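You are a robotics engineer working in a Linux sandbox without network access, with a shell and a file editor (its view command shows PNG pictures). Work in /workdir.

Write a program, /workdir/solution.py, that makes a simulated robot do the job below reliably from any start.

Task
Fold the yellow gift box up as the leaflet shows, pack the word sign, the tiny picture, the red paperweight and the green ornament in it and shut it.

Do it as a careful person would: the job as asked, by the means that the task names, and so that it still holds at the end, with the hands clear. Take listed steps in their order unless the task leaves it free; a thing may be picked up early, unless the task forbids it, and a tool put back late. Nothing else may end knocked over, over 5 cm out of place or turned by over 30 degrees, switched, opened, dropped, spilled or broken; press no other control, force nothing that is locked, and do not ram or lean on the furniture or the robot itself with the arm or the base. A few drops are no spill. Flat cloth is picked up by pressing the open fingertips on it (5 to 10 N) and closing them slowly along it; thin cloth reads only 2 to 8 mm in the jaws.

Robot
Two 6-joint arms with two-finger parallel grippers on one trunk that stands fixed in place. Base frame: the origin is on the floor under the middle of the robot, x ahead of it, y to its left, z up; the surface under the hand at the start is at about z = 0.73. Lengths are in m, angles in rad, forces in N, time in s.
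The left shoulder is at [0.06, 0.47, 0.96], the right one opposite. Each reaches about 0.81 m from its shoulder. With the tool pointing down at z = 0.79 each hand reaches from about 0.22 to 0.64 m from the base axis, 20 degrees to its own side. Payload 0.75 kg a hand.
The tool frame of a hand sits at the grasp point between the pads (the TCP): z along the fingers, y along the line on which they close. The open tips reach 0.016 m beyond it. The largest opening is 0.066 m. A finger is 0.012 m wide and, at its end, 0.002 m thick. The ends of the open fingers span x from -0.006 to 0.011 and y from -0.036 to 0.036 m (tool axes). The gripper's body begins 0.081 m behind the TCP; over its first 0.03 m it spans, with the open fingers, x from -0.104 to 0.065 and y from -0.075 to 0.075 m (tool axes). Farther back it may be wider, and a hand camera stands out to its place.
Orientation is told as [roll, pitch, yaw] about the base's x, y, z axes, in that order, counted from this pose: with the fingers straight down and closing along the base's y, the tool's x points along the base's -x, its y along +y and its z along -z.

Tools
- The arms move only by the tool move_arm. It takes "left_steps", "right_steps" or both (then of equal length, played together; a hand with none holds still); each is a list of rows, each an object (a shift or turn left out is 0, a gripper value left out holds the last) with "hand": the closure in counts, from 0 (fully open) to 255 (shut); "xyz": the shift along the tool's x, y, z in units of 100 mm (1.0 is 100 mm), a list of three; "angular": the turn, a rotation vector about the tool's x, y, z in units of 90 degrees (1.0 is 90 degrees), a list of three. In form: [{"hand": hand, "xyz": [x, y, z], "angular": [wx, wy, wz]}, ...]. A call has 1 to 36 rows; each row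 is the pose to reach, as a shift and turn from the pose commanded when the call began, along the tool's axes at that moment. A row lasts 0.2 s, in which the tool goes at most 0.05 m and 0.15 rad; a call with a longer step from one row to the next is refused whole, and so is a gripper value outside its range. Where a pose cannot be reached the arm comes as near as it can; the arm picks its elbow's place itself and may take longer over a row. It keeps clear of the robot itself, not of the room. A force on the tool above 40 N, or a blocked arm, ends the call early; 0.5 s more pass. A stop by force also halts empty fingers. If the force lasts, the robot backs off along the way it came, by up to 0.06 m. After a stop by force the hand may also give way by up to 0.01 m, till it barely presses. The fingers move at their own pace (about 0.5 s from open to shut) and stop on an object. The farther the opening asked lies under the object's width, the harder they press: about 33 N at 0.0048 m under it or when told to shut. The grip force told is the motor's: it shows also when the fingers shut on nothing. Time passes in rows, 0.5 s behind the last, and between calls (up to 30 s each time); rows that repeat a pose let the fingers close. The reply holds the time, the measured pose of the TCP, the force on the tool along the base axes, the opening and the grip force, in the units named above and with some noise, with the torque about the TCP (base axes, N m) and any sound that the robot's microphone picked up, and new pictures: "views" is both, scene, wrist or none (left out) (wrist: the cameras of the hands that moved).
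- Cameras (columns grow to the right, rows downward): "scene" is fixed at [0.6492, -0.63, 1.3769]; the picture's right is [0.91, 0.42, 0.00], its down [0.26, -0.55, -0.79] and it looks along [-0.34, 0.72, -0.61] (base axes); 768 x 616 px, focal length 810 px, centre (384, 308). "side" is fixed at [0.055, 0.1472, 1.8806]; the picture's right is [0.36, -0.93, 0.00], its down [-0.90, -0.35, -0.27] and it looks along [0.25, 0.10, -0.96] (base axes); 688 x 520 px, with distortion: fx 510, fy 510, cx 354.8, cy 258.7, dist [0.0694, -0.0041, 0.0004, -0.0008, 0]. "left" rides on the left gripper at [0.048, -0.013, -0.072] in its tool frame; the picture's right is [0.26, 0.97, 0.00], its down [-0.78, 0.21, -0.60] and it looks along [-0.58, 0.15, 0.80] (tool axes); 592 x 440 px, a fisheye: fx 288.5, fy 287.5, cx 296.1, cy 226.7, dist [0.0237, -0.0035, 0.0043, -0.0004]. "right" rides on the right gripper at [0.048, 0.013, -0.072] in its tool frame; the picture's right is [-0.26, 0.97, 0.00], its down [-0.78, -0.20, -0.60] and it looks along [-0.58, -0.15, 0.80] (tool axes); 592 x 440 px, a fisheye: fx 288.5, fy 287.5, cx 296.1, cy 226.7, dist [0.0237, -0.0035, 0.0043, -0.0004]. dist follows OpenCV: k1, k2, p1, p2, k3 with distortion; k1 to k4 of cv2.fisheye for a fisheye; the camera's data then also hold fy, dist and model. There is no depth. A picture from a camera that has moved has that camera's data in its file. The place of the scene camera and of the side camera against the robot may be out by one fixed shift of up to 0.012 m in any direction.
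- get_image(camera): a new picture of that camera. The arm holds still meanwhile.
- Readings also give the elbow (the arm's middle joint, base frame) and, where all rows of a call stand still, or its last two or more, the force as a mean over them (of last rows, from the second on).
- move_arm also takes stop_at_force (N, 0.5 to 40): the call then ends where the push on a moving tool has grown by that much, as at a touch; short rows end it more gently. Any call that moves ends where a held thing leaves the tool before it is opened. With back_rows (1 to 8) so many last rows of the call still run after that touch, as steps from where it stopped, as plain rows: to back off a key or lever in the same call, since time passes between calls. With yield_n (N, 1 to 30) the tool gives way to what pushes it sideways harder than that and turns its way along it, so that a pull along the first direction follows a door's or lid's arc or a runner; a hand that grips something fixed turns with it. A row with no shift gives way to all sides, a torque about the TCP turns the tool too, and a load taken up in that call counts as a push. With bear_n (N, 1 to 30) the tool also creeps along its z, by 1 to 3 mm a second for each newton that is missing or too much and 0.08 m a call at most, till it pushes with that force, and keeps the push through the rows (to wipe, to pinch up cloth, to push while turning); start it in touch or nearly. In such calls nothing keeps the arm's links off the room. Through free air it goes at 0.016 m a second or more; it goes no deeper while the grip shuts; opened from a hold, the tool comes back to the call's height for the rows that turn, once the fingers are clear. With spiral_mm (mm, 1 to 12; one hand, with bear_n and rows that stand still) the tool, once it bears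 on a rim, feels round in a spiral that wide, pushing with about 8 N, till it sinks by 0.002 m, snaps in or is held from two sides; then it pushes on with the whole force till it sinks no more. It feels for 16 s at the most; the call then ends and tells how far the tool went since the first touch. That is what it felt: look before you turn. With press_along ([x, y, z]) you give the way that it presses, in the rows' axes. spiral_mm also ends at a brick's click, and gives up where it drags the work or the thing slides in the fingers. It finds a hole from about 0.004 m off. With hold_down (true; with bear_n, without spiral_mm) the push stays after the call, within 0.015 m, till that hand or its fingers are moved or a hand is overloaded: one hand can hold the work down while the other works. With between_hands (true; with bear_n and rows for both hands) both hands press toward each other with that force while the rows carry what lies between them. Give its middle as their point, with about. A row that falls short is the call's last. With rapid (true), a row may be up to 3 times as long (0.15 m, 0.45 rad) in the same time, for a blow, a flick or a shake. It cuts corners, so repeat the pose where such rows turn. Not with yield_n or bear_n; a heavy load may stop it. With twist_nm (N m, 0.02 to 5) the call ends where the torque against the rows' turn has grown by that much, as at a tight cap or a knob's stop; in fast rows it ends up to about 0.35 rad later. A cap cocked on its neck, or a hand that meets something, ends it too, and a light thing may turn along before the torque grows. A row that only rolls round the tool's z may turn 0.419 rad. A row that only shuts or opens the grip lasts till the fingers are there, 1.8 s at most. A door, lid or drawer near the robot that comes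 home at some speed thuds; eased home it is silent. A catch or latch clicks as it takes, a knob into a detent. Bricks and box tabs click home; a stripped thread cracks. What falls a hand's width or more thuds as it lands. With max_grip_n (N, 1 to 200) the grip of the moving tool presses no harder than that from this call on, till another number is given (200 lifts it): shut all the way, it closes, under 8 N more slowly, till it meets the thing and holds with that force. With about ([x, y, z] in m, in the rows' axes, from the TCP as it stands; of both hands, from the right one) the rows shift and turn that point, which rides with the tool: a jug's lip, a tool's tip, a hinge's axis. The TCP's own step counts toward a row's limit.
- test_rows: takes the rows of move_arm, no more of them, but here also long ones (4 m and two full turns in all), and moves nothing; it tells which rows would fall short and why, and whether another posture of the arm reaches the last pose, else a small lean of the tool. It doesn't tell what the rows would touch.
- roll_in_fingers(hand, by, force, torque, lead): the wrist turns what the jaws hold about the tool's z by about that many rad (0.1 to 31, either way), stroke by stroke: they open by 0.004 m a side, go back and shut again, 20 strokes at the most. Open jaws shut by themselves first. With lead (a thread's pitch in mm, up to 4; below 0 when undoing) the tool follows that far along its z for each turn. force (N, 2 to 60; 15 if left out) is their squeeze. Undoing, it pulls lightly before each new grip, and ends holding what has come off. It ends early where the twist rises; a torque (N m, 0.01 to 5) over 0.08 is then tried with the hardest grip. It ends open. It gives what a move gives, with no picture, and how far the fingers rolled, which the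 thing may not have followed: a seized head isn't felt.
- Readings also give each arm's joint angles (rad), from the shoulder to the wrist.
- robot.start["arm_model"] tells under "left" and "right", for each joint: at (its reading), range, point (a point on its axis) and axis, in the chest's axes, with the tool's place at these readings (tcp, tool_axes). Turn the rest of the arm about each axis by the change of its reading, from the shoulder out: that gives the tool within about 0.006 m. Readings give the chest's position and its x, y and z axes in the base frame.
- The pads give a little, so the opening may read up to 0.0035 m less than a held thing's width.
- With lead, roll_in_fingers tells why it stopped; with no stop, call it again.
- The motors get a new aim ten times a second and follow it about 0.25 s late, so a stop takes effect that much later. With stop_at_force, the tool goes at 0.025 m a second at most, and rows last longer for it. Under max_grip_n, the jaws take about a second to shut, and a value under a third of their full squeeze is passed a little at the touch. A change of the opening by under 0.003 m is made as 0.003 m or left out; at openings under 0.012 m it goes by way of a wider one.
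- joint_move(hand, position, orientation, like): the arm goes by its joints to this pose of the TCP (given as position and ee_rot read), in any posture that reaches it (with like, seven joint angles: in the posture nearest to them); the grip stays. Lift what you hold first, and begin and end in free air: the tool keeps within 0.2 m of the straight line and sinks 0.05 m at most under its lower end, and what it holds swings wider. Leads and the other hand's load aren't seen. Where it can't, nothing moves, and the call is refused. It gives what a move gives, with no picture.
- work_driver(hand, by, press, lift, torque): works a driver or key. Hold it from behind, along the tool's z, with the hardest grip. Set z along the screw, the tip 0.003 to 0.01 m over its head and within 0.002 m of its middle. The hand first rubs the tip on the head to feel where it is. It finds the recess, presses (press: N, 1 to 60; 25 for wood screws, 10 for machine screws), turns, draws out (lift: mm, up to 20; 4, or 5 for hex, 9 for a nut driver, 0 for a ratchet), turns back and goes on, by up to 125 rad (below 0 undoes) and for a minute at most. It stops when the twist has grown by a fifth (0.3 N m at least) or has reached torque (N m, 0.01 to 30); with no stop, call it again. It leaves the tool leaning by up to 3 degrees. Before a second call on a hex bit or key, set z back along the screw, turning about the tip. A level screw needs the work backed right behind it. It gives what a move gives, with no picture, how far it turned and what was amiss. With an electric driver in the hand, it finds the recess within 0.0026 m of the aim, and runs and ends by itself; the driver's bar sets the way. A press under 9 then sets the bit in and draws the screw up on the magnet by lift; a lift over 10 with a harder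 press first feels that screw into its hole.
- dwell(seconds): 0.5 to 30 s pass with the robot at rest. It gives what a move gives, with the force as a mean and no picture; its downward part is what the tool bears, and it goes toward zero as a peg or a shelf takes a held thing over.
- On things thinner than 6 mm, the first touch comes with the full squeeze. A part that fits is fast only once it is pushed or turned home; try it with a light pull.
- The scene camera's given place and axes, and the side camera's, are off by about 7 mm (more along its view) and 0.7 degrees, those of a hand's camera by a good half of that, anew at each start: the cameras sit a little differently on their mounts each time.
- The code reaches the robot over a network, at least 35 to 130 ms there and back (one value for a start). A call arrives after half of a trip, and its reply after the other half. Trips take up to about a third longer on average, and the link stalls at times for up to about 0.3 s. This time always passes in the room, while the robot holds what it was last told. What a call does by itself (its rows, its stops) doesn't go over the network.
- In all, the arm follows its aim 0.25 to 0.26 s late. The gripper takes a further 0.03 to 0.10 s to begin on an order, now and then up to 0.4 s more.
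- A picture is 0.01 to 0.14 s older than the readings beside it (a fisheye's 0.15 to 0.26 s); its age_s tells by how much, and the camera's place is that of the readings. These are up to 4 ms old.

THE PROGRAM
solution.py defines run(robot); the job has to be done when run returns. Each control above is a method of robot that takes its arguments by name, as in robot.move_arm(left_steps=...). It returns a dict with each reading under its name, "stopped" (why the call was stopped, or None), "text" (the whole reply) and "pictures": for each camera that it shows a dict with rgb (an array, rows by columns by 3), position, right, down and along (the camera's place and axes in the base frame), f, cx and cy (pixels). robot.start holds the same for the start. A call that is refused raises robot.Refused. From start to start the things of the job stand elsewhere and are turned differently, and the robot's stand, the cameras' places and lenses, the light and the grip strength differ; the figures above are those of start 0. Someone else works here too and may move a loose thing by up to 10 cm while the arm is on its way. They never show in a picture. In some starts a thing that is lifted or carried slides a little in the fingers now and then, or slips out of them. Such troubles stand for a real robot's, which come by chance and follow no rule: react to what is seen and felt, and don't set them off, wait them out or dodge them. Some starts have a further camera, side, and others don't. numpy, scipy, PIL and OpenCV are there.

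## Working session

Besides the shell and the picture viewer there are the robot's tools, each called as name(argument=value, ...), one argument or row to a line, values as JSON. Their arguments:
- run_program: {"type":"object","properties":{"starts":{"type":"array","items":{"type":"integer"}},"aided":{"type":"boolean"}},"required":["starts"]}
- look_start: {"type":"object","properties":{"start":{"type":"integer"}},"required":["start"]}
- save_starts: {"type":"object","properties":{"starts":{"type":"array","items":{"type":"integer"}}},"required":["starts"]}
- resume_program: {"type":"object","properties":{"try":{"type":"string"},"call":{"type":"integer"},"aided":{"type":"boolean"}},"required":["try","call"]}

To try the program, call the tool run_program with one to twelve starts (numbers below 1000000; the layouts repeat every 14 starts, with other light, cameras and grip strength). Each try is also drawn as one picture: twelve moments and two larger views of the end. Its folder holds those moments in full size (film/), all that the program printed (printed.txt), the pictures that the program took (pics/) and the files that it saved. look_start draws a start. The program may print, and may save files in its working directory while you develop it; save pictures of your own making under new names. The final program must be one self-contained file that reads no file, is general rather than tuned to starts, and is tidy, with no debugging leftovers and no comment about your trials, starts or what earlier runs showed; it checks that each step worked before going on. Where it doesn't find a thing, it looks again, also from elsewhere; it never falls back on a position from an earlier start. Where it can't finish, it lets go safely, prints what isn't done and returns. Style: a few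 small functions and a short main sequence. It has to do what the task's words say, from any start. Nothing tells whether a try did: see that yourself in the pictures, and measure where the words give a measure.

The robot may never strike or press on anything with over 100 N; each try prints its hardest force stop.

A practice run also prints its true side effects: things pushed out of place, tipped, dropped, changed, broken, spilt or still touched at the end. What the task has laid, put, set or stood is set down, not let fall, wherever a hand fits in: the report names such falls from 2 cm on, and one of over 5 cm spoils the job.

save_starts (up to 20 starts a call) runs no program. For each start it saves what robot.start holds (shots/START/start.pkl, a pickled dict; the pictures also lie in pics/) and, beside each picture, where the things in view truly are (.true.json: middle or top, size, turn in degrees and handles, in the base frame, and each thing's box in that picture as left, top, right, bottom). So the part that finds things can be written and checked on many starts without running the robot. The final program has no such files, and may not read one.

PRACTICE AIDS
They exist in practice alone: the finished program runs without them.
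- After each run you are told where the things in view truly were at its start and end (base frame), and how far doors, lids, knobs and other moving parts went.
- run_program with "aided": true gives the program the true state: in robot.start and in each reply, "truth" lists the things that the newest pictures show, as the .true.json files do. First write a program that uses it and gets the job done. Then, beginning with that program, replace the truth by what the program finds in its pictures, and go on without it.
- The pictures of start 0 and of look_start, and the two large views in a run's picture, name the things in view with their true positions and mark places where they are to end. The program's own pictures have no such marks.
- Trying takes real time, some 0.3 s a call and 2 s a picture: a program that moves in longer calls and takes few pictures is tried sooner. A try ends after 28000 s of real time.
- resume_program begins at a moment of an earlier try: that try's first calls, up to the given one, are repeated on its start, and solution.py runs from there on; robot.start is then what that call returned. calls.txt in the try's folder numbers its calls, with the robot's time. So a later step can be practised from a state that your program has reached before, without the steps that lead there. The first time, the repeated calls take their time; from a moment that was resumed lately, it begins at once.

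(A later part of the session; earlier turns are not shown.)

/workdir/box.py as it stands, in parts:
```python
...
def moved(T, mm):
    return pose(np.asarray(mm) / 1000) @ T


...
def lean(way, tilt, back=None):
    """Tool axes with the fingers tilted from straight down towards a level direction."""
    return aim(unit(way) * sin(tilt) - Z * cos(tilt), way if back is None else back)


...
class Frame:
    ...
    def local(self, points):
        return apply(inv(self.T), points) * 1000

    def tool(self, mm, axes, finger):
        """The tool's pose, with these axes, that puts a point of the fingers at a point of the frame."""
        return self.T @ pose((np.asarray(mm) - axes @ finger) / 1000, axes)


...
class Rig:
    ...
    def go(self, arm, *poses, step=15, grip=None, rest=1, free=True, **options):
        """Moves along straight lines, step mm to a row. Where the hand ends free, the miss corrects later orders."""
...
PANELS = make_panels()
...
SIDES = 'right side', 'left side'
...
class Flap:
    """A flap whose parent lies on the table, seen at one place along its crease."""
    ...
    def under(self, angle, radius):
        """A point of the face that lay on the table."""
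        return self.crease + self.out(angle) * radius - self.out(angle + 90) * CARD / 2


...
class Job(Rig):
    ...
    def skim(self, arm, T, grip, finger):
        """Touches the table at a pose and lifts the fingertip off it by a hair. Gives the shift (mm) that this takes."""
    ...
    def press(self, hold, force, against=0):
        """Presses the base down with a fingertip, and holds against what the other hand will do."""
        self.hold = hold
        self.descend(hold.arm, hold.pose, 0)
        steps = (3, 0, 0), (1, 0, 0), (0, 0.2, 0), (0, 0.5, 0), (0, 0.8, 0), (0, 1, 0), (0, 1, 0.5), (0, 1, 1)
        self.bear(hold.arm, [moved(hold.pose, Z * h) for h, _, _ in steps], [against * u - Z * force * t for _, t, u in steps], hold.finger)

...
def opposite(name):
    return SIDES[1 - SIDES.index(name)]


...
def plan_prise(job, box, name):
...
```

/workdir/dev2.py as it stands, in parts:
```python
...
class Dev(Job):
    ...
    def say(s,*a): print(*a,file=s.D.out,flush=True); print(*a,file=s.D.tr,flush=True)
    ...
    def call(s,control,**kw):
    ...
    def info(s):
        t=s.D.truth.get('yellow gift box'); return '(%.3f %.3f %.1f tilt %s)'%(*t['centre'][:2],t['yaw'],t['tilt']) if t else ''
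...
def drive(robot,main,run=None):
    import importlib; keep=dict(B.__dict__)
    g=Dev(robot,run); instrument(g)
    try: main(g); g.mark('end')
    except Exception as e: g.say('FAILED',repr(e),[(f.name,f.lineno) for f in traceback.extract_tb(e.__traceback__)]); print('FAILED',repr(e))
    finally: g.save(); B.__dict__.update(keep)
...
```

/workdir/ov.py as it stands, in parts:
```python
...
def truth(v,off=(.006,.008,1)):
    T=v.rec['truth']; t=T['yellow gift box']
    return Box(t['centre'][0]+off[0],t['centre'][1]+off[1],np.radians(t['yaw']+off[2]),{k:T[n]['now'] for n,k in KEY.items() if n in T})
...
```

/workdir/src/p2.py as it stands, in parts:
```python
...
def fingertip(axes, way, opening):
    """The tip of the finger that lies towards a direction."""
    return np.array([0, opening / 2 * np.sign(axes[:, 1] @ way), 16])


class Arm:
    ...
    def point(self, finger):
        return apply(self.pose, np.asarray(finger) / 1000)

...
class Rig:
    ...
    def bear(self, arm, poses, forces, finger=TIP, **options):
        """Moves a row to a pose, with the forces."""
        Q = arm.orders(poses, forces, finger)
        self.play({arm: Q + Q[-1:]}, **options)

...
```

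```bash
cd /workdir; cat src/p4.py src/p5.py
```

```text
# ---------------------------------------------------------------- seeing the box

def sample(image, uv, outside=0.0):
    if image.ndim == 3:
        return np.stack([sample(layer, uv, outside) for layer in np.moveaxis(image, -1, 0)], -1)
    return map_coordinates(image, [uv[..., 1], uv[..., 0]], order=1, cval=outside)


def painted(shape, polygons):
    image = np.zeros(shape, np.uint8)
    for polygon in polygons:
        cv2.fillPoly(image, [np.int32(np.clip(polygon, -3e3, 3e3) * 8 + 0.5)], 1, shift=3)
    return image


def convex(points):
    return cv2.convexHull(np.float32(points))[:, 0]


def square(size):
    return np.ones((size, size), np.uint8)


class View:
    """A picture. In it, card is 1 on yellow card, -1 off it and 0 where it is too dark; clear is 0 on the robot's hands."""

    def __init__(self, picture, arms, arm=None):
        self.picture, self.arm = picture, arm
        u, _, v = np.linalg.svd(np.array([picture['right'], picture['down'], picture['along']]).T)
        self.told = pose(picture['position'], u @ v)
        if arm:
            self.q, self.held = arm.q, inv(arm.reading) @ self.told
        self.smooth = gaussian_filter(np.float32(picture['rgb']), (0.7, 0.7, 0))
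        self.mark_hands(arms)
        self.mark_card()
        self.mark_tones()

    def camera(self, errors=None):
        if not self.arm:
            return self.told
        offset, mount = (self.arm.offset, self.arm.mount) if errors is None else errors
        return self.arm.chain(self.q + offset)[0] @ twist(mount) @ self.held

    def project(self, points, camera=None):
        x, y, z = np.moveaxis(apply(inv(self.camera() if camera is None else camera), points), -1, 0)
        picture, k = self.picture, self.picture.get('dist')
        if picture.get('model') == 'fisheye':
            r = np.hypot(x, y) + 1e-12
            angle = np.minimum(np.arctan2(r, z), 1.75)
            u, v = np.array([x, y]) * angle * np.polyval([*k[::-1], 1], angle ** 2) / r
        else:
            u, v = np.array([x, y]) / np.maximum(z, 1e-3)
            if k is not None:
                u, v = np.array([u, v]) * np.polyval([k[4], k[1], k[0], 1], np.minimum(u * u + v * v, 2))
        return np.stack([picture['cx'] + picture['f'] * u, picture['cy'] + picture.get('fy', picture['f']) * v], -1)

    def mark_hands(self, arms):
        ahead = inv(self.camera())
        parts = [part[apply(ahead, part)[:, 2] > 0.005] for arm in arms for part in arm.hull()[:2 if arm is self.arm else 4]]
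        hidden = painted(self.smooth.shape[:2], [convex(self.project(part)) for part in parts if len(part)])
        self.clear = 1.0 - cv2.dilate(hidden, square(13))

    def mark_card(self):
        red, green, blue = np.moveaxis(self.smooth + 8, -1, 0)
        self.yellow, warm = np.log(green / blue), np.log(red / green)
        tint = self.yellow - warm
        bright = tint[green > 0.75 * np.percentile(green, 90)]
        wood = np.median(np.r_[0.1, bright[(bright > 0) & (bright < 0.27)]])
        card = np.median(np.r_[0.6, bright[bright > wood + 0.12]])
        self.card = np.where((tint > wood + np.clip(0.45 * (card - wood), 0.07, 0.22)) & (warm > -0.1), 1.0, -1.0) * (green > 62)
        near = cv2.dilate(np.uint8(self.card > 0), square(11)) * self.clear
        light = np.log(self.smooth + 20)
        self.slopes = [np.stack(np.gradient(layer)[::-1], -1) * near[..., None]
                       for layer in (light[..., 1] / 0.025, (light[..., 1] - light[..., 2]) / 0.02)]

    def mark_tones(self):
        """Redness, blueness and brightness, with the table's wood as the standard."""
        red, green, blue = np.moveaxis(np.log(self.smooth + 12), -1, 0)
        tones = np.stack([red - green, blue - green, green], -1)
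        wood = (self.card < 0) & (red > blue) & (np.abs(red - green - 0.1) < 0.2)
        wood &= green >= np.median(np.r_[0, green[wood]])
        self.tones = tones - np.median(np.vstack([tones[wood], (0.14, -0.2, 5.3)]), 0) + (0.14, -0.2, 0)

    def outline(self):
        """Points on the outline of the card, and their outward normals."""
        slope = np.stack(np.gradient(self.yellow)[::-1], -1)
        size = norm(slope, axis=-1)
        v, u = np.nonzero((size > 0.02) & (self.card != 0))
        p, n, peak = np.c_[u, v], -slope[v, u] / size[v, u, None], size[v, u]
        before, after = sample(size, p - n), sample(size, p + n)
        keep = (peak >= before) & (peak > after) & (sample(self.card, p - 3 * n) > 0.9)
        keep &= (sample(self.card, p + 3 * n) < -0.9) & (sample(self.card, p + 5 * n) < -0.9)
        p = p + n * (0.5 * (before - after) / np.minimum(before - 2 * peak + after, -1e-6))[:, None]
        return p[keep][::3], n[keep][::3]

    def cover(self, box):
        return painted(self.card.shape, [self.project(face) for face in box.faces()]).astype(float)

    def edges(self, box):
        """The edge points of the box that should show: their numbers, pixels and normals."""
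        points, real = box.edges()
        uv = self.project(points)
        along = self.project(box.edges(1.0)[0]) - uv
        size = norm(along, axis=1)
        index = np.nonzero(real & box.in_sight(self.camera()[:3, 3], points) & (sample(self.clear, uv) > 0.5) & (size > 0.15))[0]
        return index, uv[index], along[index, ::-1] * (1, -1) / size[index, None]

    def evidence(self, uv, normals, reach):
        """How much each pixel along the normals looks like an edge, from 0 to 1."""
        line = uv[:, None] + np.arange(-reach, reach + 1)[:, None] * normals[:, None]
        size = np.sqrt(sum((sample(slope, line) * normals[:, None]).sum(-1) ** 2 for slope in self.slopes))
        return (size / np.hypot(1, maximum_filter1d(size, 7))) ** 2

    def support(self, box):
        """How much the picture bears out each edge point that should show, from 0 to 1."""
        return self.evidence(*self.edges(box)[1:], 4)[:, 3:6].max(1)


def ground(cell):
    x, y = np.meshgrid(np.arange(-0.1, 0.95, cell), np.arange(-0.65, 0.75, cell))
    return np.stack([x, y, np.full_like(x, TABLE)], -1)


def search(box, views, yaws):
    """The place, anywhere on the table, where the box best covers the card in the views."""
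    grid, best = ground(0.005), (-np.inf, box)
    seen = [np.float32(sample(view.card * view.clear, view.project(grid))) for view in views]
    for yaw in yaws:
        score, faces = 0, box.at(box.x, box.y, yaw).faces()
        for view, card in zip(views, seen):
            eye = view.camera()[:3, 3]
            shadows = [eye + (face - eye) * (TABLE - eye[2]) / np.minimum(face[:, 2:] - eye[2], -0.03) for face in faces]
            shape = painted((131, 131), [(shadow[:, :2] - (box.x, box.y)) / 0.005 + 65 for shadow in shadows])
            score = score + cv2.filter2D(card, -1, np.float32(shape), borderType=cv2.BORDER_CONSTANT)
        if score.max() > best[0]:
            best = score.max(), box.at(*grid.reshape(-1, 3)[score.argmax(), :2], yaw)
    return best[1]


def pair_outlines(box, view, found, radius):
    """Matches points found on the card's outline with edge points of the box: their numbers, the pixels and the normals."""
    index, uv, normals = view.edges(box)
    cover = view.cover(box)
    ahead, behind = (sample(cover, uv + s * normals, 1) for s in (2, -2))
    outer = (np.minimum(ahead, behind) < 0.3) & (np.abs(ahead - behind) > 0.5)
    normals = (normals * np.sign(behind - ahead)[:, None])[outer]
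    reach = 2.5 * radius + 8
    miss, k = cKDTree(np.c_[uv[outer], normals * reach]).query(np.c_[found[0], found[1] * reach])
    return index[outer][k[miss < reach]], found[0][miss < reach], normals[k[miss < reach]]


def calibrate(box, views, arms, radii):
    """Fits the flat blank's place and the arms' errors to its outline in the views. Gives it and the share of points that fit."""
    sigma = np.r_[0.01, 0.01, 3, ([0.01, 0.02, 0.02, 0.04, 0.04, 0.04] + [0.004] * 3 + [0.007] * 3) * len(arms)]
    mean = np.r_[box.x, box.y, box.yaw, np.zeros(12 * len(arms))]
    x = np.r_[0, 0, 0, np.ravel([(arm.offset, arm.mount) for arm in arms])] / sigma
    outlines = [view.outline() for view in views]

    def unpack(x):
        values = mean + x * sigma
        return box.at(*values[:3]), dict(zip(arms, values[3:].reshape(-1, 2, 6)))

    def misses(x):
        blank, errors = unpack(x)
        points = blank.edges()[0]
        return np.concatenate([((view.project(points[index], view.camera(errors[view.arm])) - uv) * normals).sum(1)
                               for view, (index, uv, normals) in zip(views, pairs)])

    for radius in radii:
        pairs = [pair_outlines(unpack(x)[0], view, found, radius) for view, found in zip(views, outlines)]
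        for _ in range(3):
            r = misses(x)
            J = np.array([misses(x + 1e-3 * step) - r for step in np.eye(len(x))]).T / 1e-3
            weight = 1 / (1 + (2 * r / radius) ** 2) / (1.5 * radius) ** 2
            x = x - np.linalg.solve(J.T @ (J * weight[:, None]) + np.eye(len(x)), J.T @ (weight * r) + x)
        for arm, errors in unpack(x)[1].items():
            arm.offset, arm.mount = errors
    good = np.abs(misses(x)) < 1.5
    return unpack(x)[0], good.sum() / max(len(good), 100 * len(views))


def track(box, views, creases=(), spreads=(1, 0.5, 0.15)):
    """The place near the box's, and the angles of these creases, that put its edges best on those in the views."""
    sigma = np.r_[0.012, 0.012, 3, [12] * len(creases)]
    mean = np.r_[box.x, box.y, box.yaw, [box.angles[name] for name in creases]]
    x, random = np.zeros(len(sigma)), np.random.default_rng(0)

    def made(x):
        values = mean + x * sigma
        return box.at(*values[:3]).bent(dict(zip(creases, values[3:])))

    for spread in spreads:
        reach, nudged = int(8 + 50 * spread), np.array([made(x + 0.02 * step).edges()[0] for step in np.eye(len(x))])
        shown = [(view, *view.edges(made(x))) for view in views]
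        J = np.hstack([((view.project(nudged[:, index]) - uv) * normals).sum(-1) / 0.02 for view, index, uv, normals in shown])
        evidence = np.vstack([view.evidence(uv, normals, reach) for view, _, uv, normals in shown])
        centre, scatter = np.zeros(len(x)), np.eye(len(x)) * spread ** 2
        for blur in np.geomspace(max(5 * spread, 1), 0.7, 7):
            steps = random.multivariate_normal(centre, scatter, 600)
            table = np.pad(gaussian_filter1d(evidence, blur), ((0, 0), (1, 1)))
            score = table[np.arange(len(table)), np.clip(steps @ J + reach + 1.5, 0, 2 * reach + 2).astype(int)].sum(1)
            best = steps[np.argsort(2 / blur * ((x + steps) ** 2).sum(1) - score)[:40]]
            centre, scatter = best.mean(0), np.cov(best.T) * 1.3 + 1e-6 * np.eye(len(x))
        x = x + centre
    return made(x)


def agreement(box, views):
    """How well the box explains the views: its edges lie on edges, and it covers the card."""
    return sum((view.support(box) - 0.4).sum() + (view.cover(box) * view.card * view.clear).sum() / 120 for view in views)


def certainty(box, views):
    """The share of the box's edges that the views bear out."""
    support = np.concatenate([view.support(box) for view in views])
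    return support.sum() / max(len(support), 200)


def recognise(box, views, spans):
    """The box's place near where it was, and the angles of some creases, each near a span, as the views show them."""
    box = track(box, views)
    for name, span in spans.items():
        angles = np.arange(min(span) - 20, max(span) + 21, 5)
        box = max([box] + [box.bent({name: angle}) for angle in angles], key=lambda guess: agreement(guess, views))
    return track(box, views, list(spans), (0.5, 0.15))


class Table:
    """The table from above: its top, the board with the gifts, and points on that and on anything tall."""

    def __init__(self, views):
        self.grid, layers = ground(0.005), []
        for view in views:
            uv, rays = view.project(self.grid), apply(inv(view.camera()), self.grid)
            shown = (sample(view.clear, uv) > 0.5) & (rays[..., 2] > 0.42 * norm(rays, axis=-1))
            layers.append(np.ma.array(sample(view.tones, uv), mask=np.dstack([~shown] * 3)))
        _, blue, light = np.moveaxis(np.ma.median(np.ma.stack(layers), 0).filled(-9), -1, 0)
        top = max(self.patches((blue < -0.12) & (light > -0.6)), key=np.count_nonzero, default=light > -9)
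        inside = (self.depth(top) > 7) & (self.grid[..., 0] > SHELF[0] + 0.03)
        tall = self.patches(inside & (blue > -0.12) & (light > -0.35))
        board = min(self.patches(inside & (light < -0.4)), key=lambda patch: abs(patch.sum() - 1700), default=top & False)
        self.margin, self.free, self.board = self.depth(top), -self.depth(np.any([board, *tall], 0)), self.grid[board]
        self.low = [self.board + Z * 0.008, self.grid[self.depth(board) > 17] + Z * 0.033]
        self.tall = [self.grid[patch & (self.depth(patch) < 6)][::2] + Z * z for patch in tall for z in np.arange(0, 0.33, 0.012)]

    @staticmethod
    def patches(mask):
        """The larger connected parts of a mask, filled out to convex ones."""
        count, labels = cv2.connectedComponents(cv2.morphologyEx(np.uint8(mask), cv2.MORPH_OPEN, square(3)))
        parts = [np.argwhere(labels == k)[:, ::-1] for k in range(1, count)]
        return [painted(mask.shape, [convex(part)]) > 0 for part in parts if len(part) > 150]

    @staticmethod
    def depth(patch):
        """How far (mm) each cell lies inside a patch; below zero outside it."""
        return 5 * (distance_transform_edt(patch) - distance_transform_edt(~patch))

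    def room_for(self, box):
        """The room (mm) that the box has there, from the table's edge, the things on it and the shelf."""
        corners = box.point(np.insert(PANELS['base'].outline, 2, 0, 1))
        rooms = [sample(layer, (points - self.grid[0, 0])[:, :2] / 0.005).min() for layer, points in ((self.margin, corners), (self.free, box.edges()[0]))]
        return min(*rooms, (box.standing()[:, 0].min(initial=1) - SHELF[0] + 0.015) * 1000)


# ---------------------------------------------------------------- seeing the gifts

Gift = namedtuple('Gift', 'length width height symmetry slot parts')
TONES = dict(red=(0.77, -0.09, -0.98), green=(-0.44, -0.37, -0.39), blue=(-0.18, 0.26, -0.59), white=(0.05, -0.08, -0.15),
             brown=(0.21, -0.15, -0.97), black=(-0.1, -0.13, -0.88), tan=(0.22, -0.33, -0.44), shade=(0.22, -0.31, -0.81))
BOARD = 9.0


def lump(colour, x, y, foot, top, low, high, corners=4):
    """A part of a gift: its colour and its corners, from its half sizes at the foot and at the top."""
    angles = np.arange(0.5, corners) * 360 / corners
    ring = np.c_[cos(angles), sin(angles)] / cos(180 / corners)
    return colour, np.vstack([np.insert(ring * size + (x, y), 2, z, 1) for size, z in ((foot, low), (top, high))])


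GIFTS = {
    'word sign': Gift(84, 26, 22, 180, (-21, -31), [lump('brown', 0, 0, (42, 13), (42, 13), 0, 12)]
                      + [lump('white', x, 0, 9, 6.5, 12, 22) for x in (-28.5, -9.5, 9.5, 28.5)]),
    'tiny picture': Gift(52, 52, 19, 180, (-22, 24), [lump('tan', 0, 0, 26, 26, 0, 19), lump('shade', 0, 0, 21, 21, 18, 19)]
                         + [lump('white' if x == y else 'blue', x, y, 8, 6.5, 10, 16) for x, y in product((-9.5, 9.5), repeat=2)]),
    'red paperweight': Gift(36, 36, 24, 90, (45, -26), [lump('red', 0, 0, 18, 13.5, 0, 24)]),
    'green ornament': Gift(46, 46, 22, 15, (36, 28), [lump('green', 0, 0, 23, 23, 0, 12, 24), lump('black', 0, 0, 9, 6.5, 12, 22)])}


class Place(Frame):
    """Where a gift stands, how high (mm) its foot is, and how well a picture bore that out, from 0 to 1."""

    def __init__(self, x, y, yaw=0, floor=BOARD, score=0):
        super().__init__(x, y, yaw)
        self.floor, self.score = floor, score

    def solid(self, gift):
        """Points on the edges and faces of the gift."""
        return self.point(np.vstack([np.linspace(a, b, 12) for _, corners in gift.parts for a, b in product(corners[::1 + len(corners) // 24], repeat=2)])
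                          + Z * self.floor)


def stencil(gift, yaw, eye, cell, half):
    """The gift as it is seen from the eye (mm from its foot): 1 around it, and from 2 on its colours."""
    colours, labels = list(dict(gift.parts)), np.zeros((2 * half + 1,) * 2, np.uint8)
    for colour, corners in gift.parts:
        corners = corners @ turn(Z, yaw).T
        corners = eye + (corners - eye) * (15 - eye[2]) / (corners[:, 2:] - eye[2])
        labels[painted(labels.shape, [convex(corners[:, :2] / cell + half)]) > 0] = 2 + colours.index(colour)
    return labels + ((cv2.distanceTransform(np.uint8(labels == 0), cv2.DIST_L2, 3) * cell <= 6) & (labels == 0))


def match(view, gift, near, reach, cell, yaws):
    """The place within reach (mm) of another where the gift best explains the view, and the tone around it."""
    frame, half, weights = Frame(near.x, near.y, 0), int(64 / cell), (1, 1, 0.25)
    steps = np.arange(-half - int(reach / cell), half + int(reach / cell) + 1) * cell
    grid = frame.point(np.stack(np.broadcast_arrays(steps, steps[:, None], near.floor + 15), -1))
    uv = view.project(grid)
    shown = sample(view.clear, uv) > 0.5
    tones = sample(view.tones, uv) * shown[..., None]
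    image, best = np.float32(np.dstack([tones, tones ** 2 @ weights, shown])), (Place(near.x, near.y), np.zeros(3))
    expected = np.array([TONES[colour] for colour in dict(gift.parts)])[:, None, None]
    for yaw in yaws:
        labels = stencil(gift, yaw, frame.local(view.camera()[:3, 3]) - Z * near.floor, cell, half)
        sums = np.array([cv2.filter2D(image, -1, np.float32(labels == k))[half:-half, half:-half] for k in range(1, len(expected) + 2)])
        counts, whole = sums[..., 4] + 1, sums.sum(0)
        means, size = sums[..., :3] / counts[..., None], counts.sum(0)
        plain = whole[..., :3] ** 2 @ weights / size
        explained = ((means ** 2 @ weights * counts).sum(0) - plain) / (whole[..., 3] - plain + 0.02 * size)
        off = np.min([(((means[1:] - expected * depth) / (0.45, 0.45, 1.2)) ** 2).sum(-1).mean(0) for depth in (1, 0.6)], 0)
        score = explained * np.exp(-off / 2) * np.minimum(1, size / np.count_nonzero(labels) / 0.8)
        at = np.unravel_index(score.argmax(), score.shape)
        if score[at] > best[0].score:
            best = Place(*grid[half:, half:][at][:2], yaw, near.floor, score[at]), means[0][at]
    return best


def spot_gift(view, gift, near, reach):
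    """Finds a gift within reach (mm) of a place. The tone around it tells whether it stands on card, wood or the board."""
    place, (_, blue, light) = match(view, gift, near, reach, 2, range(0, gift.symmetry, 15))
    place.floor = CARD if blue < -0.42 else 0 if light > -0.35 else BOARD
    for reach, cell, step in ((12, 1, 4), (4, 0.5, 1.5)):
        place = match(view, gift, place, reach, cell, place.yaw + step * np.arange(-2, 3))[0]
    return place
```

```bash
cd /workdir; cat tr.sh; cat lg.py; cat booktest.py | head -60; python3 lg.py 079 1 | head -40
```

```text
tr () 
{ 
    awk -v a=$2 -v b=$3 '$1+0>=a && $1+0<=b' runs/$1/trace.txt | sed -E 's/ +/ /g; s/\[ /[/g; s/ \]/]/g; s/\. / /g; s/\.\]/]/g'
}
"""Compact view of logs: lg.py run starts [from-step]"""
import sys,re
run=sys.argv[1]
for k in sys.argv[2].split(','):
    print('--- start',k); out=''; on=len(sys.argv)<4
    for l in open('runs/%s_start%s/log.txt'%(run,k)):
        l=l.rstrip()
        if not on and sys.argv[3] in l and l.startswith('=='): on=True
        if not on: continue
        m=re.match(r'== (.*): call (\d+)',l)
        if m:
            n=m.group(1).strip(); n=re.sub(r'(left|right) (front |back )?(\w)\w+$',lambda x:(x.group(1)[0]+(x.group(2) or ' ')[0].strip()+x.group(3)).upper(),n)
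            out+=(' ' if n in('carry','swivel','stand_front','latch_front','swing_lid','tuck_in') else '\n')+'%s@%s'%(n,m.group(2)); continue
        if l.startswith('  seen'):
            m=re.match(r'  seen (\S+) (\S+) (\S+) (\(.*?\))? ?(.*?) ?views (\d+) cert (\S+)',l); out+=' [%s%s c%s]'%(m.group(5),' v'+m.group(6) if m.group(6)!='2' else '',m.group(7)[2:])
        elif l.startswith('  settle'): out+=' w'+''.join(l.split()[1:3])[:3]
        elif l.startswith('   held'): out+=' held('+' '.join(x for x in re.findall(r'[A-Z]+-?\d+',l) if int(re.search(r'-?\d+',x).group())>100 or x.startswith(('FW9','FW8','TK','LID','BW')) and abs(int(re.search(r'-?\d+',x).group()))>3)+')'
        elif 'PRINT' in l: pass
        elif 'TROUBLE' in l: out+=' !!'+l[10:75]
        else: out+=' '+l.strip()[:(110 if 'stopped' in l else 170)]
    print(out.strip())
from dev2 import *
def opposite(name): return ('left' if side_of(name) > 0 else 'right') + ' side'
def cover(name, along):
    flap = Flap(opposite(name), along); flap.crease, flap.length = Flap(name, along).crease, 210.5
    return flap
def plan_book(job, box, name):
    plans = []
    for y in (0, -25, 25, -50, 50):
        options = []
        for flip, tilt in product((1, -1), (7,)):
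            flap = cover(name, y); R = lean(flap.inward, tilt, Y * flip)
            up = [box.tool(flap.under(a, flap.length + 4), R, fingertip(R, -flap.inward, 55)) for a in (0, 12, 24, 36)]
            options.append((abs(y) / 25, (flap, R), up, 55))
        plans.append(plan(job, options, lambda arm: presses(job, box, arm, [(x * side_of(name), y) for x in (102,)])))
    return max(plans, key=lambda found: found.worth)
def book(job, arm, flap, R, top=36, G=4.5):
    box, finger = job.box, fingertip(R, -flap.inward, OPEN)
    start = box.tool(flap.under(0, flap.length + 4), R, finger)
    job.descend(arm, start, OPEN)
    job.bear(arm, [moved(start, Z * h) for h in (3, 1, 0, -1)], [-Z * f for f in (0, 0, 1, 3)], finger)
    floor, arm.grip = box.local(arm.point(finger))[2], 0
    job.bear(arm, [moved(start, -Z)] * 10, [-Z * 3] * 10, finger, max_grip_n=G)
    seated, finger, arm.goal = arm.opening, fingertip(R, -flap.inward, arm.opening), arm.q
    error = (*box.local(arm.point(finger))[:2], floor) - flap.under(0, flap.length); job.say('  seat %.1f'%seated,error.round(1)); job.mark('seated')
    def arc(angles):
        forces = [box.way(flap.out(a + 90) * min(a / 2 - 1.5, 0.8) - flap.out(a) * 5.5) for a in angles]
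        job.bear(arm, [box.tool(flap.under(a, flap.length) + error, R, finger) for a in angles], forces, finger)
        p=box.local(arm.point(fingertip(R, -flap.inward, arm.opening)))-flap.crease-error; u=-p@flap.inward
        job.peek('a%d: r%.1f a%.0f y%.1f'%(angles[-1],np.hypot(u,p[2])-flap.length,np.degrees(np.arctan2(p[2]+1.5,u)),p[1]))
    for angles in (np.r_[0,0,0:3:0.3],np.r_[3:12.1:1],np.r_[13.5:24.1:1.5],np.r_[26:top+1:2]):
        arc(angles)
        if seated - arm.opening > 22: break
    else:
        job.wait(8); arc(np.r_[top:3:-3])
    T = arm.pose
    job.go(arm, T, grip=OPEN, rest=2, free=False, max_grip_n=200)
    job.go(arm, moved(T, box.way(-flap.inward * 12)), step=8)
    job.rise(arm, 40); job.peek('rest')
if __name__=='__main__':
    from multiprocessing import Pool
    def f(n):
        g=Dry(n); o='%d (%.3f %.3f %.0f)'%(n,g.box.x,g.box.y,g.box.yaw)
        for h in HANDS:
            p=plan_book(g,g.box,h+' side'); q=plan_side(g,g.box,h+' side')
            o+=' | %s: book %.0f %s y%s fold %.0f %s'%(h,p.worth,p.arm and p.arm.name,p.arm and p.choice[0].crease[1],q.worth,q.arm and q.arm.name)
        return o
    for r in Pool(2).map(f,sorted(pickle.load(open('tables.pkl','rb')))): print(r)
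--- start 1
survey 0.298 0.099 -46.6 (0.292 0.093 -47.0 tilt 0) 1964
survey@30
prise_side RS@30 w19l [LS -0/1 RS 2/-0 c79]
prise_side RS@63 w20l [LS 0/1 RS 2/-0 c79]
prise_side RS@95 w19l [LS 0/1 RS 1/0 c79]
prise_side RS@127 w19l [LS 0/1 RS 2/-0 c79]
prise_side RS@160 w19l [LS 0/1 RS -0/-0 c79] FAILED Trouble('the crease of the right side is not folded') [('drive', 96), ('main', 4), ('fold_sides', 1693), ('insist', 1688)]
```

```bash
cd /workdir; . tr.sh; tr 079_start1 36 56; echo; tr 079_start0 36 56
```

```text
36 l r7 [-129.4 49.6 20.5] [-63.8 49.1 28.6] F [2 -1 4] o 66.1 g 0.0 miss [0.6 -0.6 0.6]
37 l r5 [-132.7 50.4 4.3] [-67 50.4 11.8] F [-2 -0 3] o 66.1 g 0.1 miss [-2.5 0.4 -1]
38 l r5 [-132.6 50 -0.9] [-66.9 50.3 6.6] F [-7 2 9] o 66.1 g 0.0 miss [-2.4 0.2 -0.1]
39 l r2 [-132.5 50.1 -0.9] [-66.8 50.6 6.7] F [-6 0 8] o 66.1 g 0.0 miss [-2.3 0.3 -0.3]
40 l r2 [-132.5 50.2 -0.7] [-66.8 50.5 6.9] F [0 -1 -4] o 66.1 g 0.0 miss [-2.3 0.3 -0.5]
41 l r2 [-132.1 50.1 -0.6] [-66.4 50.4 7.1] F [-1 -0 -6] o 66.1 g 0.1 miss [-1.9 0.2 -0.7]
42 l r2 [-131.9 50.1 -0.2] [-66.3 50.5 7.5] F [-0 0 -7] o 66.1 g 0.1 miss [-1.8 0.3 -0.7]
43 l r11 [-123.6 50.8 1.6] [-79.8 50.8 6.4] F [-7 1 14] o 44.1 g 3.6 miss [-4.3 0.7 0.2]
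44 l r36 [-74.2 50.2 126.9] [-34.9 50.5 132.4] F [-1 -1 -7] o 39.7 g 0.2 miss [-5.9 0.3 -9.9]
45 l r3 [-66.5 49.5 137.4] [-27.2 49.8 142.7] F [-8 1 -1] o 39.7 g 0.0 miss [1.9 -0.3 0.6]
47 l r14 [-107.8 50.5 19.3] [-68.6 50.8 25.1] F [3 0 4] o 39.7 g 0.1 miss [8.2 0.7 3.7]
48 l r3 [-123.1 50.5 17.5] [-58.1 51.3 27.5] F [8 -0 -4] o 65.8 g 0.0 miss [1.5 0.2 0.3]
49 l r4 [-135.8 51.1 18.3] [-70.9 51.9 28.6] F [7 -1 -6] o 65.8 g 0.1 miss [2.1 0.7 0.9]
50 l r1 [-135.3 50.8 18.6] [-70.4 51.5 29.1] F [5 -0 -5] o 65.8 g 0.1 miss [0.4 -0.3 0.4]
51 l r6 [-133.4 50.8 69.3] [-68.5 52 80] F [-1 0 -7] o 65.8 g 0.1 miss [2.3 -0.1 1.2]
52 l r5 [-131.7 50.2 70.7] [-66.9 51.6 81.6] F [-1 -0 -5] o 65.8 g 0.0 miss [1.6 -0.5 1.5]
53 l r8 [-144.2 50.2 138.5] [-79.3 52 149.5] F [-0 1 -6] o 65.8 g 0.0 miss [0.6 -0.6 0.3]
54 l r16 [-169.7 161.6 233.4] [-121.8 116.5 233.9] F [1 -1 -6] o 65.8 g 0.0 miss [-1 -0.6 -0.3]
55 r r5 [97.7 56.9 4.8] F [3 -13 4] o 0.0 g 17.6 miss [-1.8 0.8 0.1]
56 r r8 [110.6 26.6 66.4] F [-4 14 -6] o 0.0 g 17.6 miss [-0.9 -2.3 -1.7]

36 l r7 [-126.6 188.2 21] F [-6 1 4] o 0.0 g 26.5 miss [-0.3 -1.8 -0]
37 l r5 [-123.5 189.4 6.4] F [-6 0 4] o 0.0 g 26.3 miss [2.7 -0.6 0.4]
38 l r5 [-122.9 189.5 -0.4] F [-5 1 7] o 0.0 g 25.4 miss [3.2 -0.6 -0.4]
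39 l r2 [-122.8 189.6 -0.4] F [-6 2 4] o 0.0 g 25.8 miss [3.3 -0.4 -0.6]
40 l r2 [-122.8 189.5 -0.2] F [0 -0 -4] o 0.0 g 25.8 miss [3.3 -0.5 -0.8]
41 l r2 [-122.8 189.4 1.8] F [2 -1 -6] o 0.0 g 26.1 miss [3.3 -0.6 0.9]
42 l r2 [-116.1 189.2 1.3] F [-8 1 4] o 0.0 g 25.5 miss [-0 -0.9 0.4]
43 l r2 [-103.4 193.6 1.6] F [-11 1 5] o 0.0 g 25.3 miss [-0.3 -2.4 0.4]
44 l r2 [-90.1 199.5 1.5] F [-11 1 5] o 0.0 g 25.7 miss [-0.5 -1.9 0.3]
45 l r2 [-75.8 204.3 1.6] F [-11 1 5] o 0.0 g 26.1 miss [0.1 -1.6 0.3]
46 l r2 [-62.3 208.4 1.2] F [-11 1 7] o 0.0 g 26.0 miss [-0.4 -1.3 -0.2]
47 l r2 [-48.9 212 1] F [-12 2 5] o 0.0 g 25.7 miss [-1.2 -0.8 -0.7]
48 l r2 [-35 214.5 1] F [-13 3 8] o 0.0 g 25.7 miss [-1.7 -0.6 -1]
49 l r2 [-20 216 2] F [-12 3 5] o 0.0 g 24.9 miss [-1.1 -0.4 -0.4]
50 l r2 [-6.1 217.3 1.1] F [-12 3 4] o 0.0 g 25.9 miss [-1.7 0.2 -1.2]
51 l r2 [7.5 217.8 1.4] F [-13 3 5] o 0.0 g 26.2 miss [-2.5 0.8 -1.2]
52 l r2 [24.4 213.7 2.4] F [-9 2 4] o 0.0 g 26.0 miss [-0.2 -2.3 -0.3]
53 l r2 [39.9 212.3 2.3] F [-10 2 3] o 0.0 g 25.8 miss [1 -1.9 0]
54 l r2 [54.2 209.1 2.5] F [-11 3 3] o 0.0 g 26.0 miss [1 -2.6 0.4]
55 l r4 [47.4 214 6] F [13 -4 -6] o 0.0 g 25.9 miss [-0.7 0 0.6]
56 l r1 [47.1 214.3 6.7] F [13 -4 -6] o 0.0 g 25.9 miss [-0.3 0.3 0.7]
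```

```bash
cd /workdir; cat > exp1.py <<'EOF'
from dev2 import *
def trial(job, arm, name, y, flip, tilt, press, N, G, top=9):
    box, way = job.box, PANELS[name].way
    R = lean(way, tilt, Y*flip); finger = fingertip(R, -way, 56)
    far = Flap(opposite(name), y); far.crease = Flap(name, y).crease
    at = lambda out: box.tool(far.under(0, 210.5+out), R, finger)
    tip = lambda: box.local(arm.point(fingertip(R, -way, arm.opening)))
    lift = job.skim(arm, at(8), 56, finger); floor = tip()[2]-0.5; o=''
    for out, share in ((5,0),(2,0),(0,0.2),(0,0.6),(0,1)):
        job.bear(arm, [moved(at(out), lift)], [box.way(way*N*share)], finger)
        lift = lift + Z*np.clip(floor+1.0-tip()[2], -0.7, 0.7)/2; o+=' %.1f/%.1f'%(tip()[0],tip()[2]-floor)
    job.bear(arm, [moved(at(0), lift-Z)]*5, [box.way(way*N - Z*press*s) for s in (0.2,0.4,0.7,1,1)], finger); o+=' | dn %.1f/%.1f'%(tip()[0],tip()[2]-floor)
    if G:
        arm.grip=40; job.bear(arm, [moved(at(0), lift-Z)]*6, [box.way(way*N - Z*press)]*6, finger, max_grip_n=G); o+=' jaw %.1f/%.1f o%.0f'%(tip()[0],tip()[2]-floor,arm.opening)
    angles=np.r_[0,0,0,0:3:0.3,3:top+.1]; downs=np.r_[0.6,0.3,0.1,np.zeros(len(angles)-3)]*press
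    job.bear(arm, [moved(box.tool(far.under(a,210.5),R,finger),lift-Z) for a in angles], [box.way(Z*(min(a,0.8)-d)-far.out(a)*N) for a,d in zip(angles,downs)], finger)
    o+=' up %.1f/%.1f o%.0f'%(tip()[0],tip()[2]-floor,arm.opening)
    job.call('get_image',camera='scene'); job.say('t%d p%d N%.1f G%.1f:'%(tilt,press,N,G),o,'=>',job.angles(SIDES),job.info())
    job.go(arm, moved(arm.pose, box.way(-way*3-Z*18)), step=6, free=False)
    job.go(arm, moved(arm.pose, box.way(-way*25)), step=8, grip=56, free=False, max_grip_n=200)
    job.go(arm, moved(arm.pose, Z*50))
def series(job, variants, name='right side'):
    _, arm, (y, R, push), hold = plan_prise(job, job.box, name); flip=1 if np.allclose(R,lean(PANELS[name].way,7,Y)) else -1
    job.say(arm.name,y,flip); job.press(hold, 20, against=-job.box.way(PANELS[name].way)*2.5)
    def true(): t=job.D.truth['yellow gift box']; return np.array([*t['centre'][:2],t['yaw']])
    job.call('get_image',camera='scene'); t0=true(); b0=job.box
    for v in variants:
        trial(job,arm,name,y,flip,*v); job.call('get_image',camera='scene')
        job.box=b0.at(*(np.array([b0.x,b0.y,b0.yaw])+true()-t0))
EOF
cat > solution.py <<'EOF'
import sys; sys.path.insert(0,'/workdir')
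from exp1 import *
def main(g):
    series(g,[(7,3,5.5,0),(7,13,5.5,0),(15,13,5.5,0),(22,13,5.5,0),(7,13,5.5,4.5),(15,13,5.5,4.5),(22,13,5.5,4.5),(7,3,5.5,4.5),(15,3,5.5,4.5)])
def run(robot): drive(robot,main,'079_start1')
EOF
```

```text
(no output)
```

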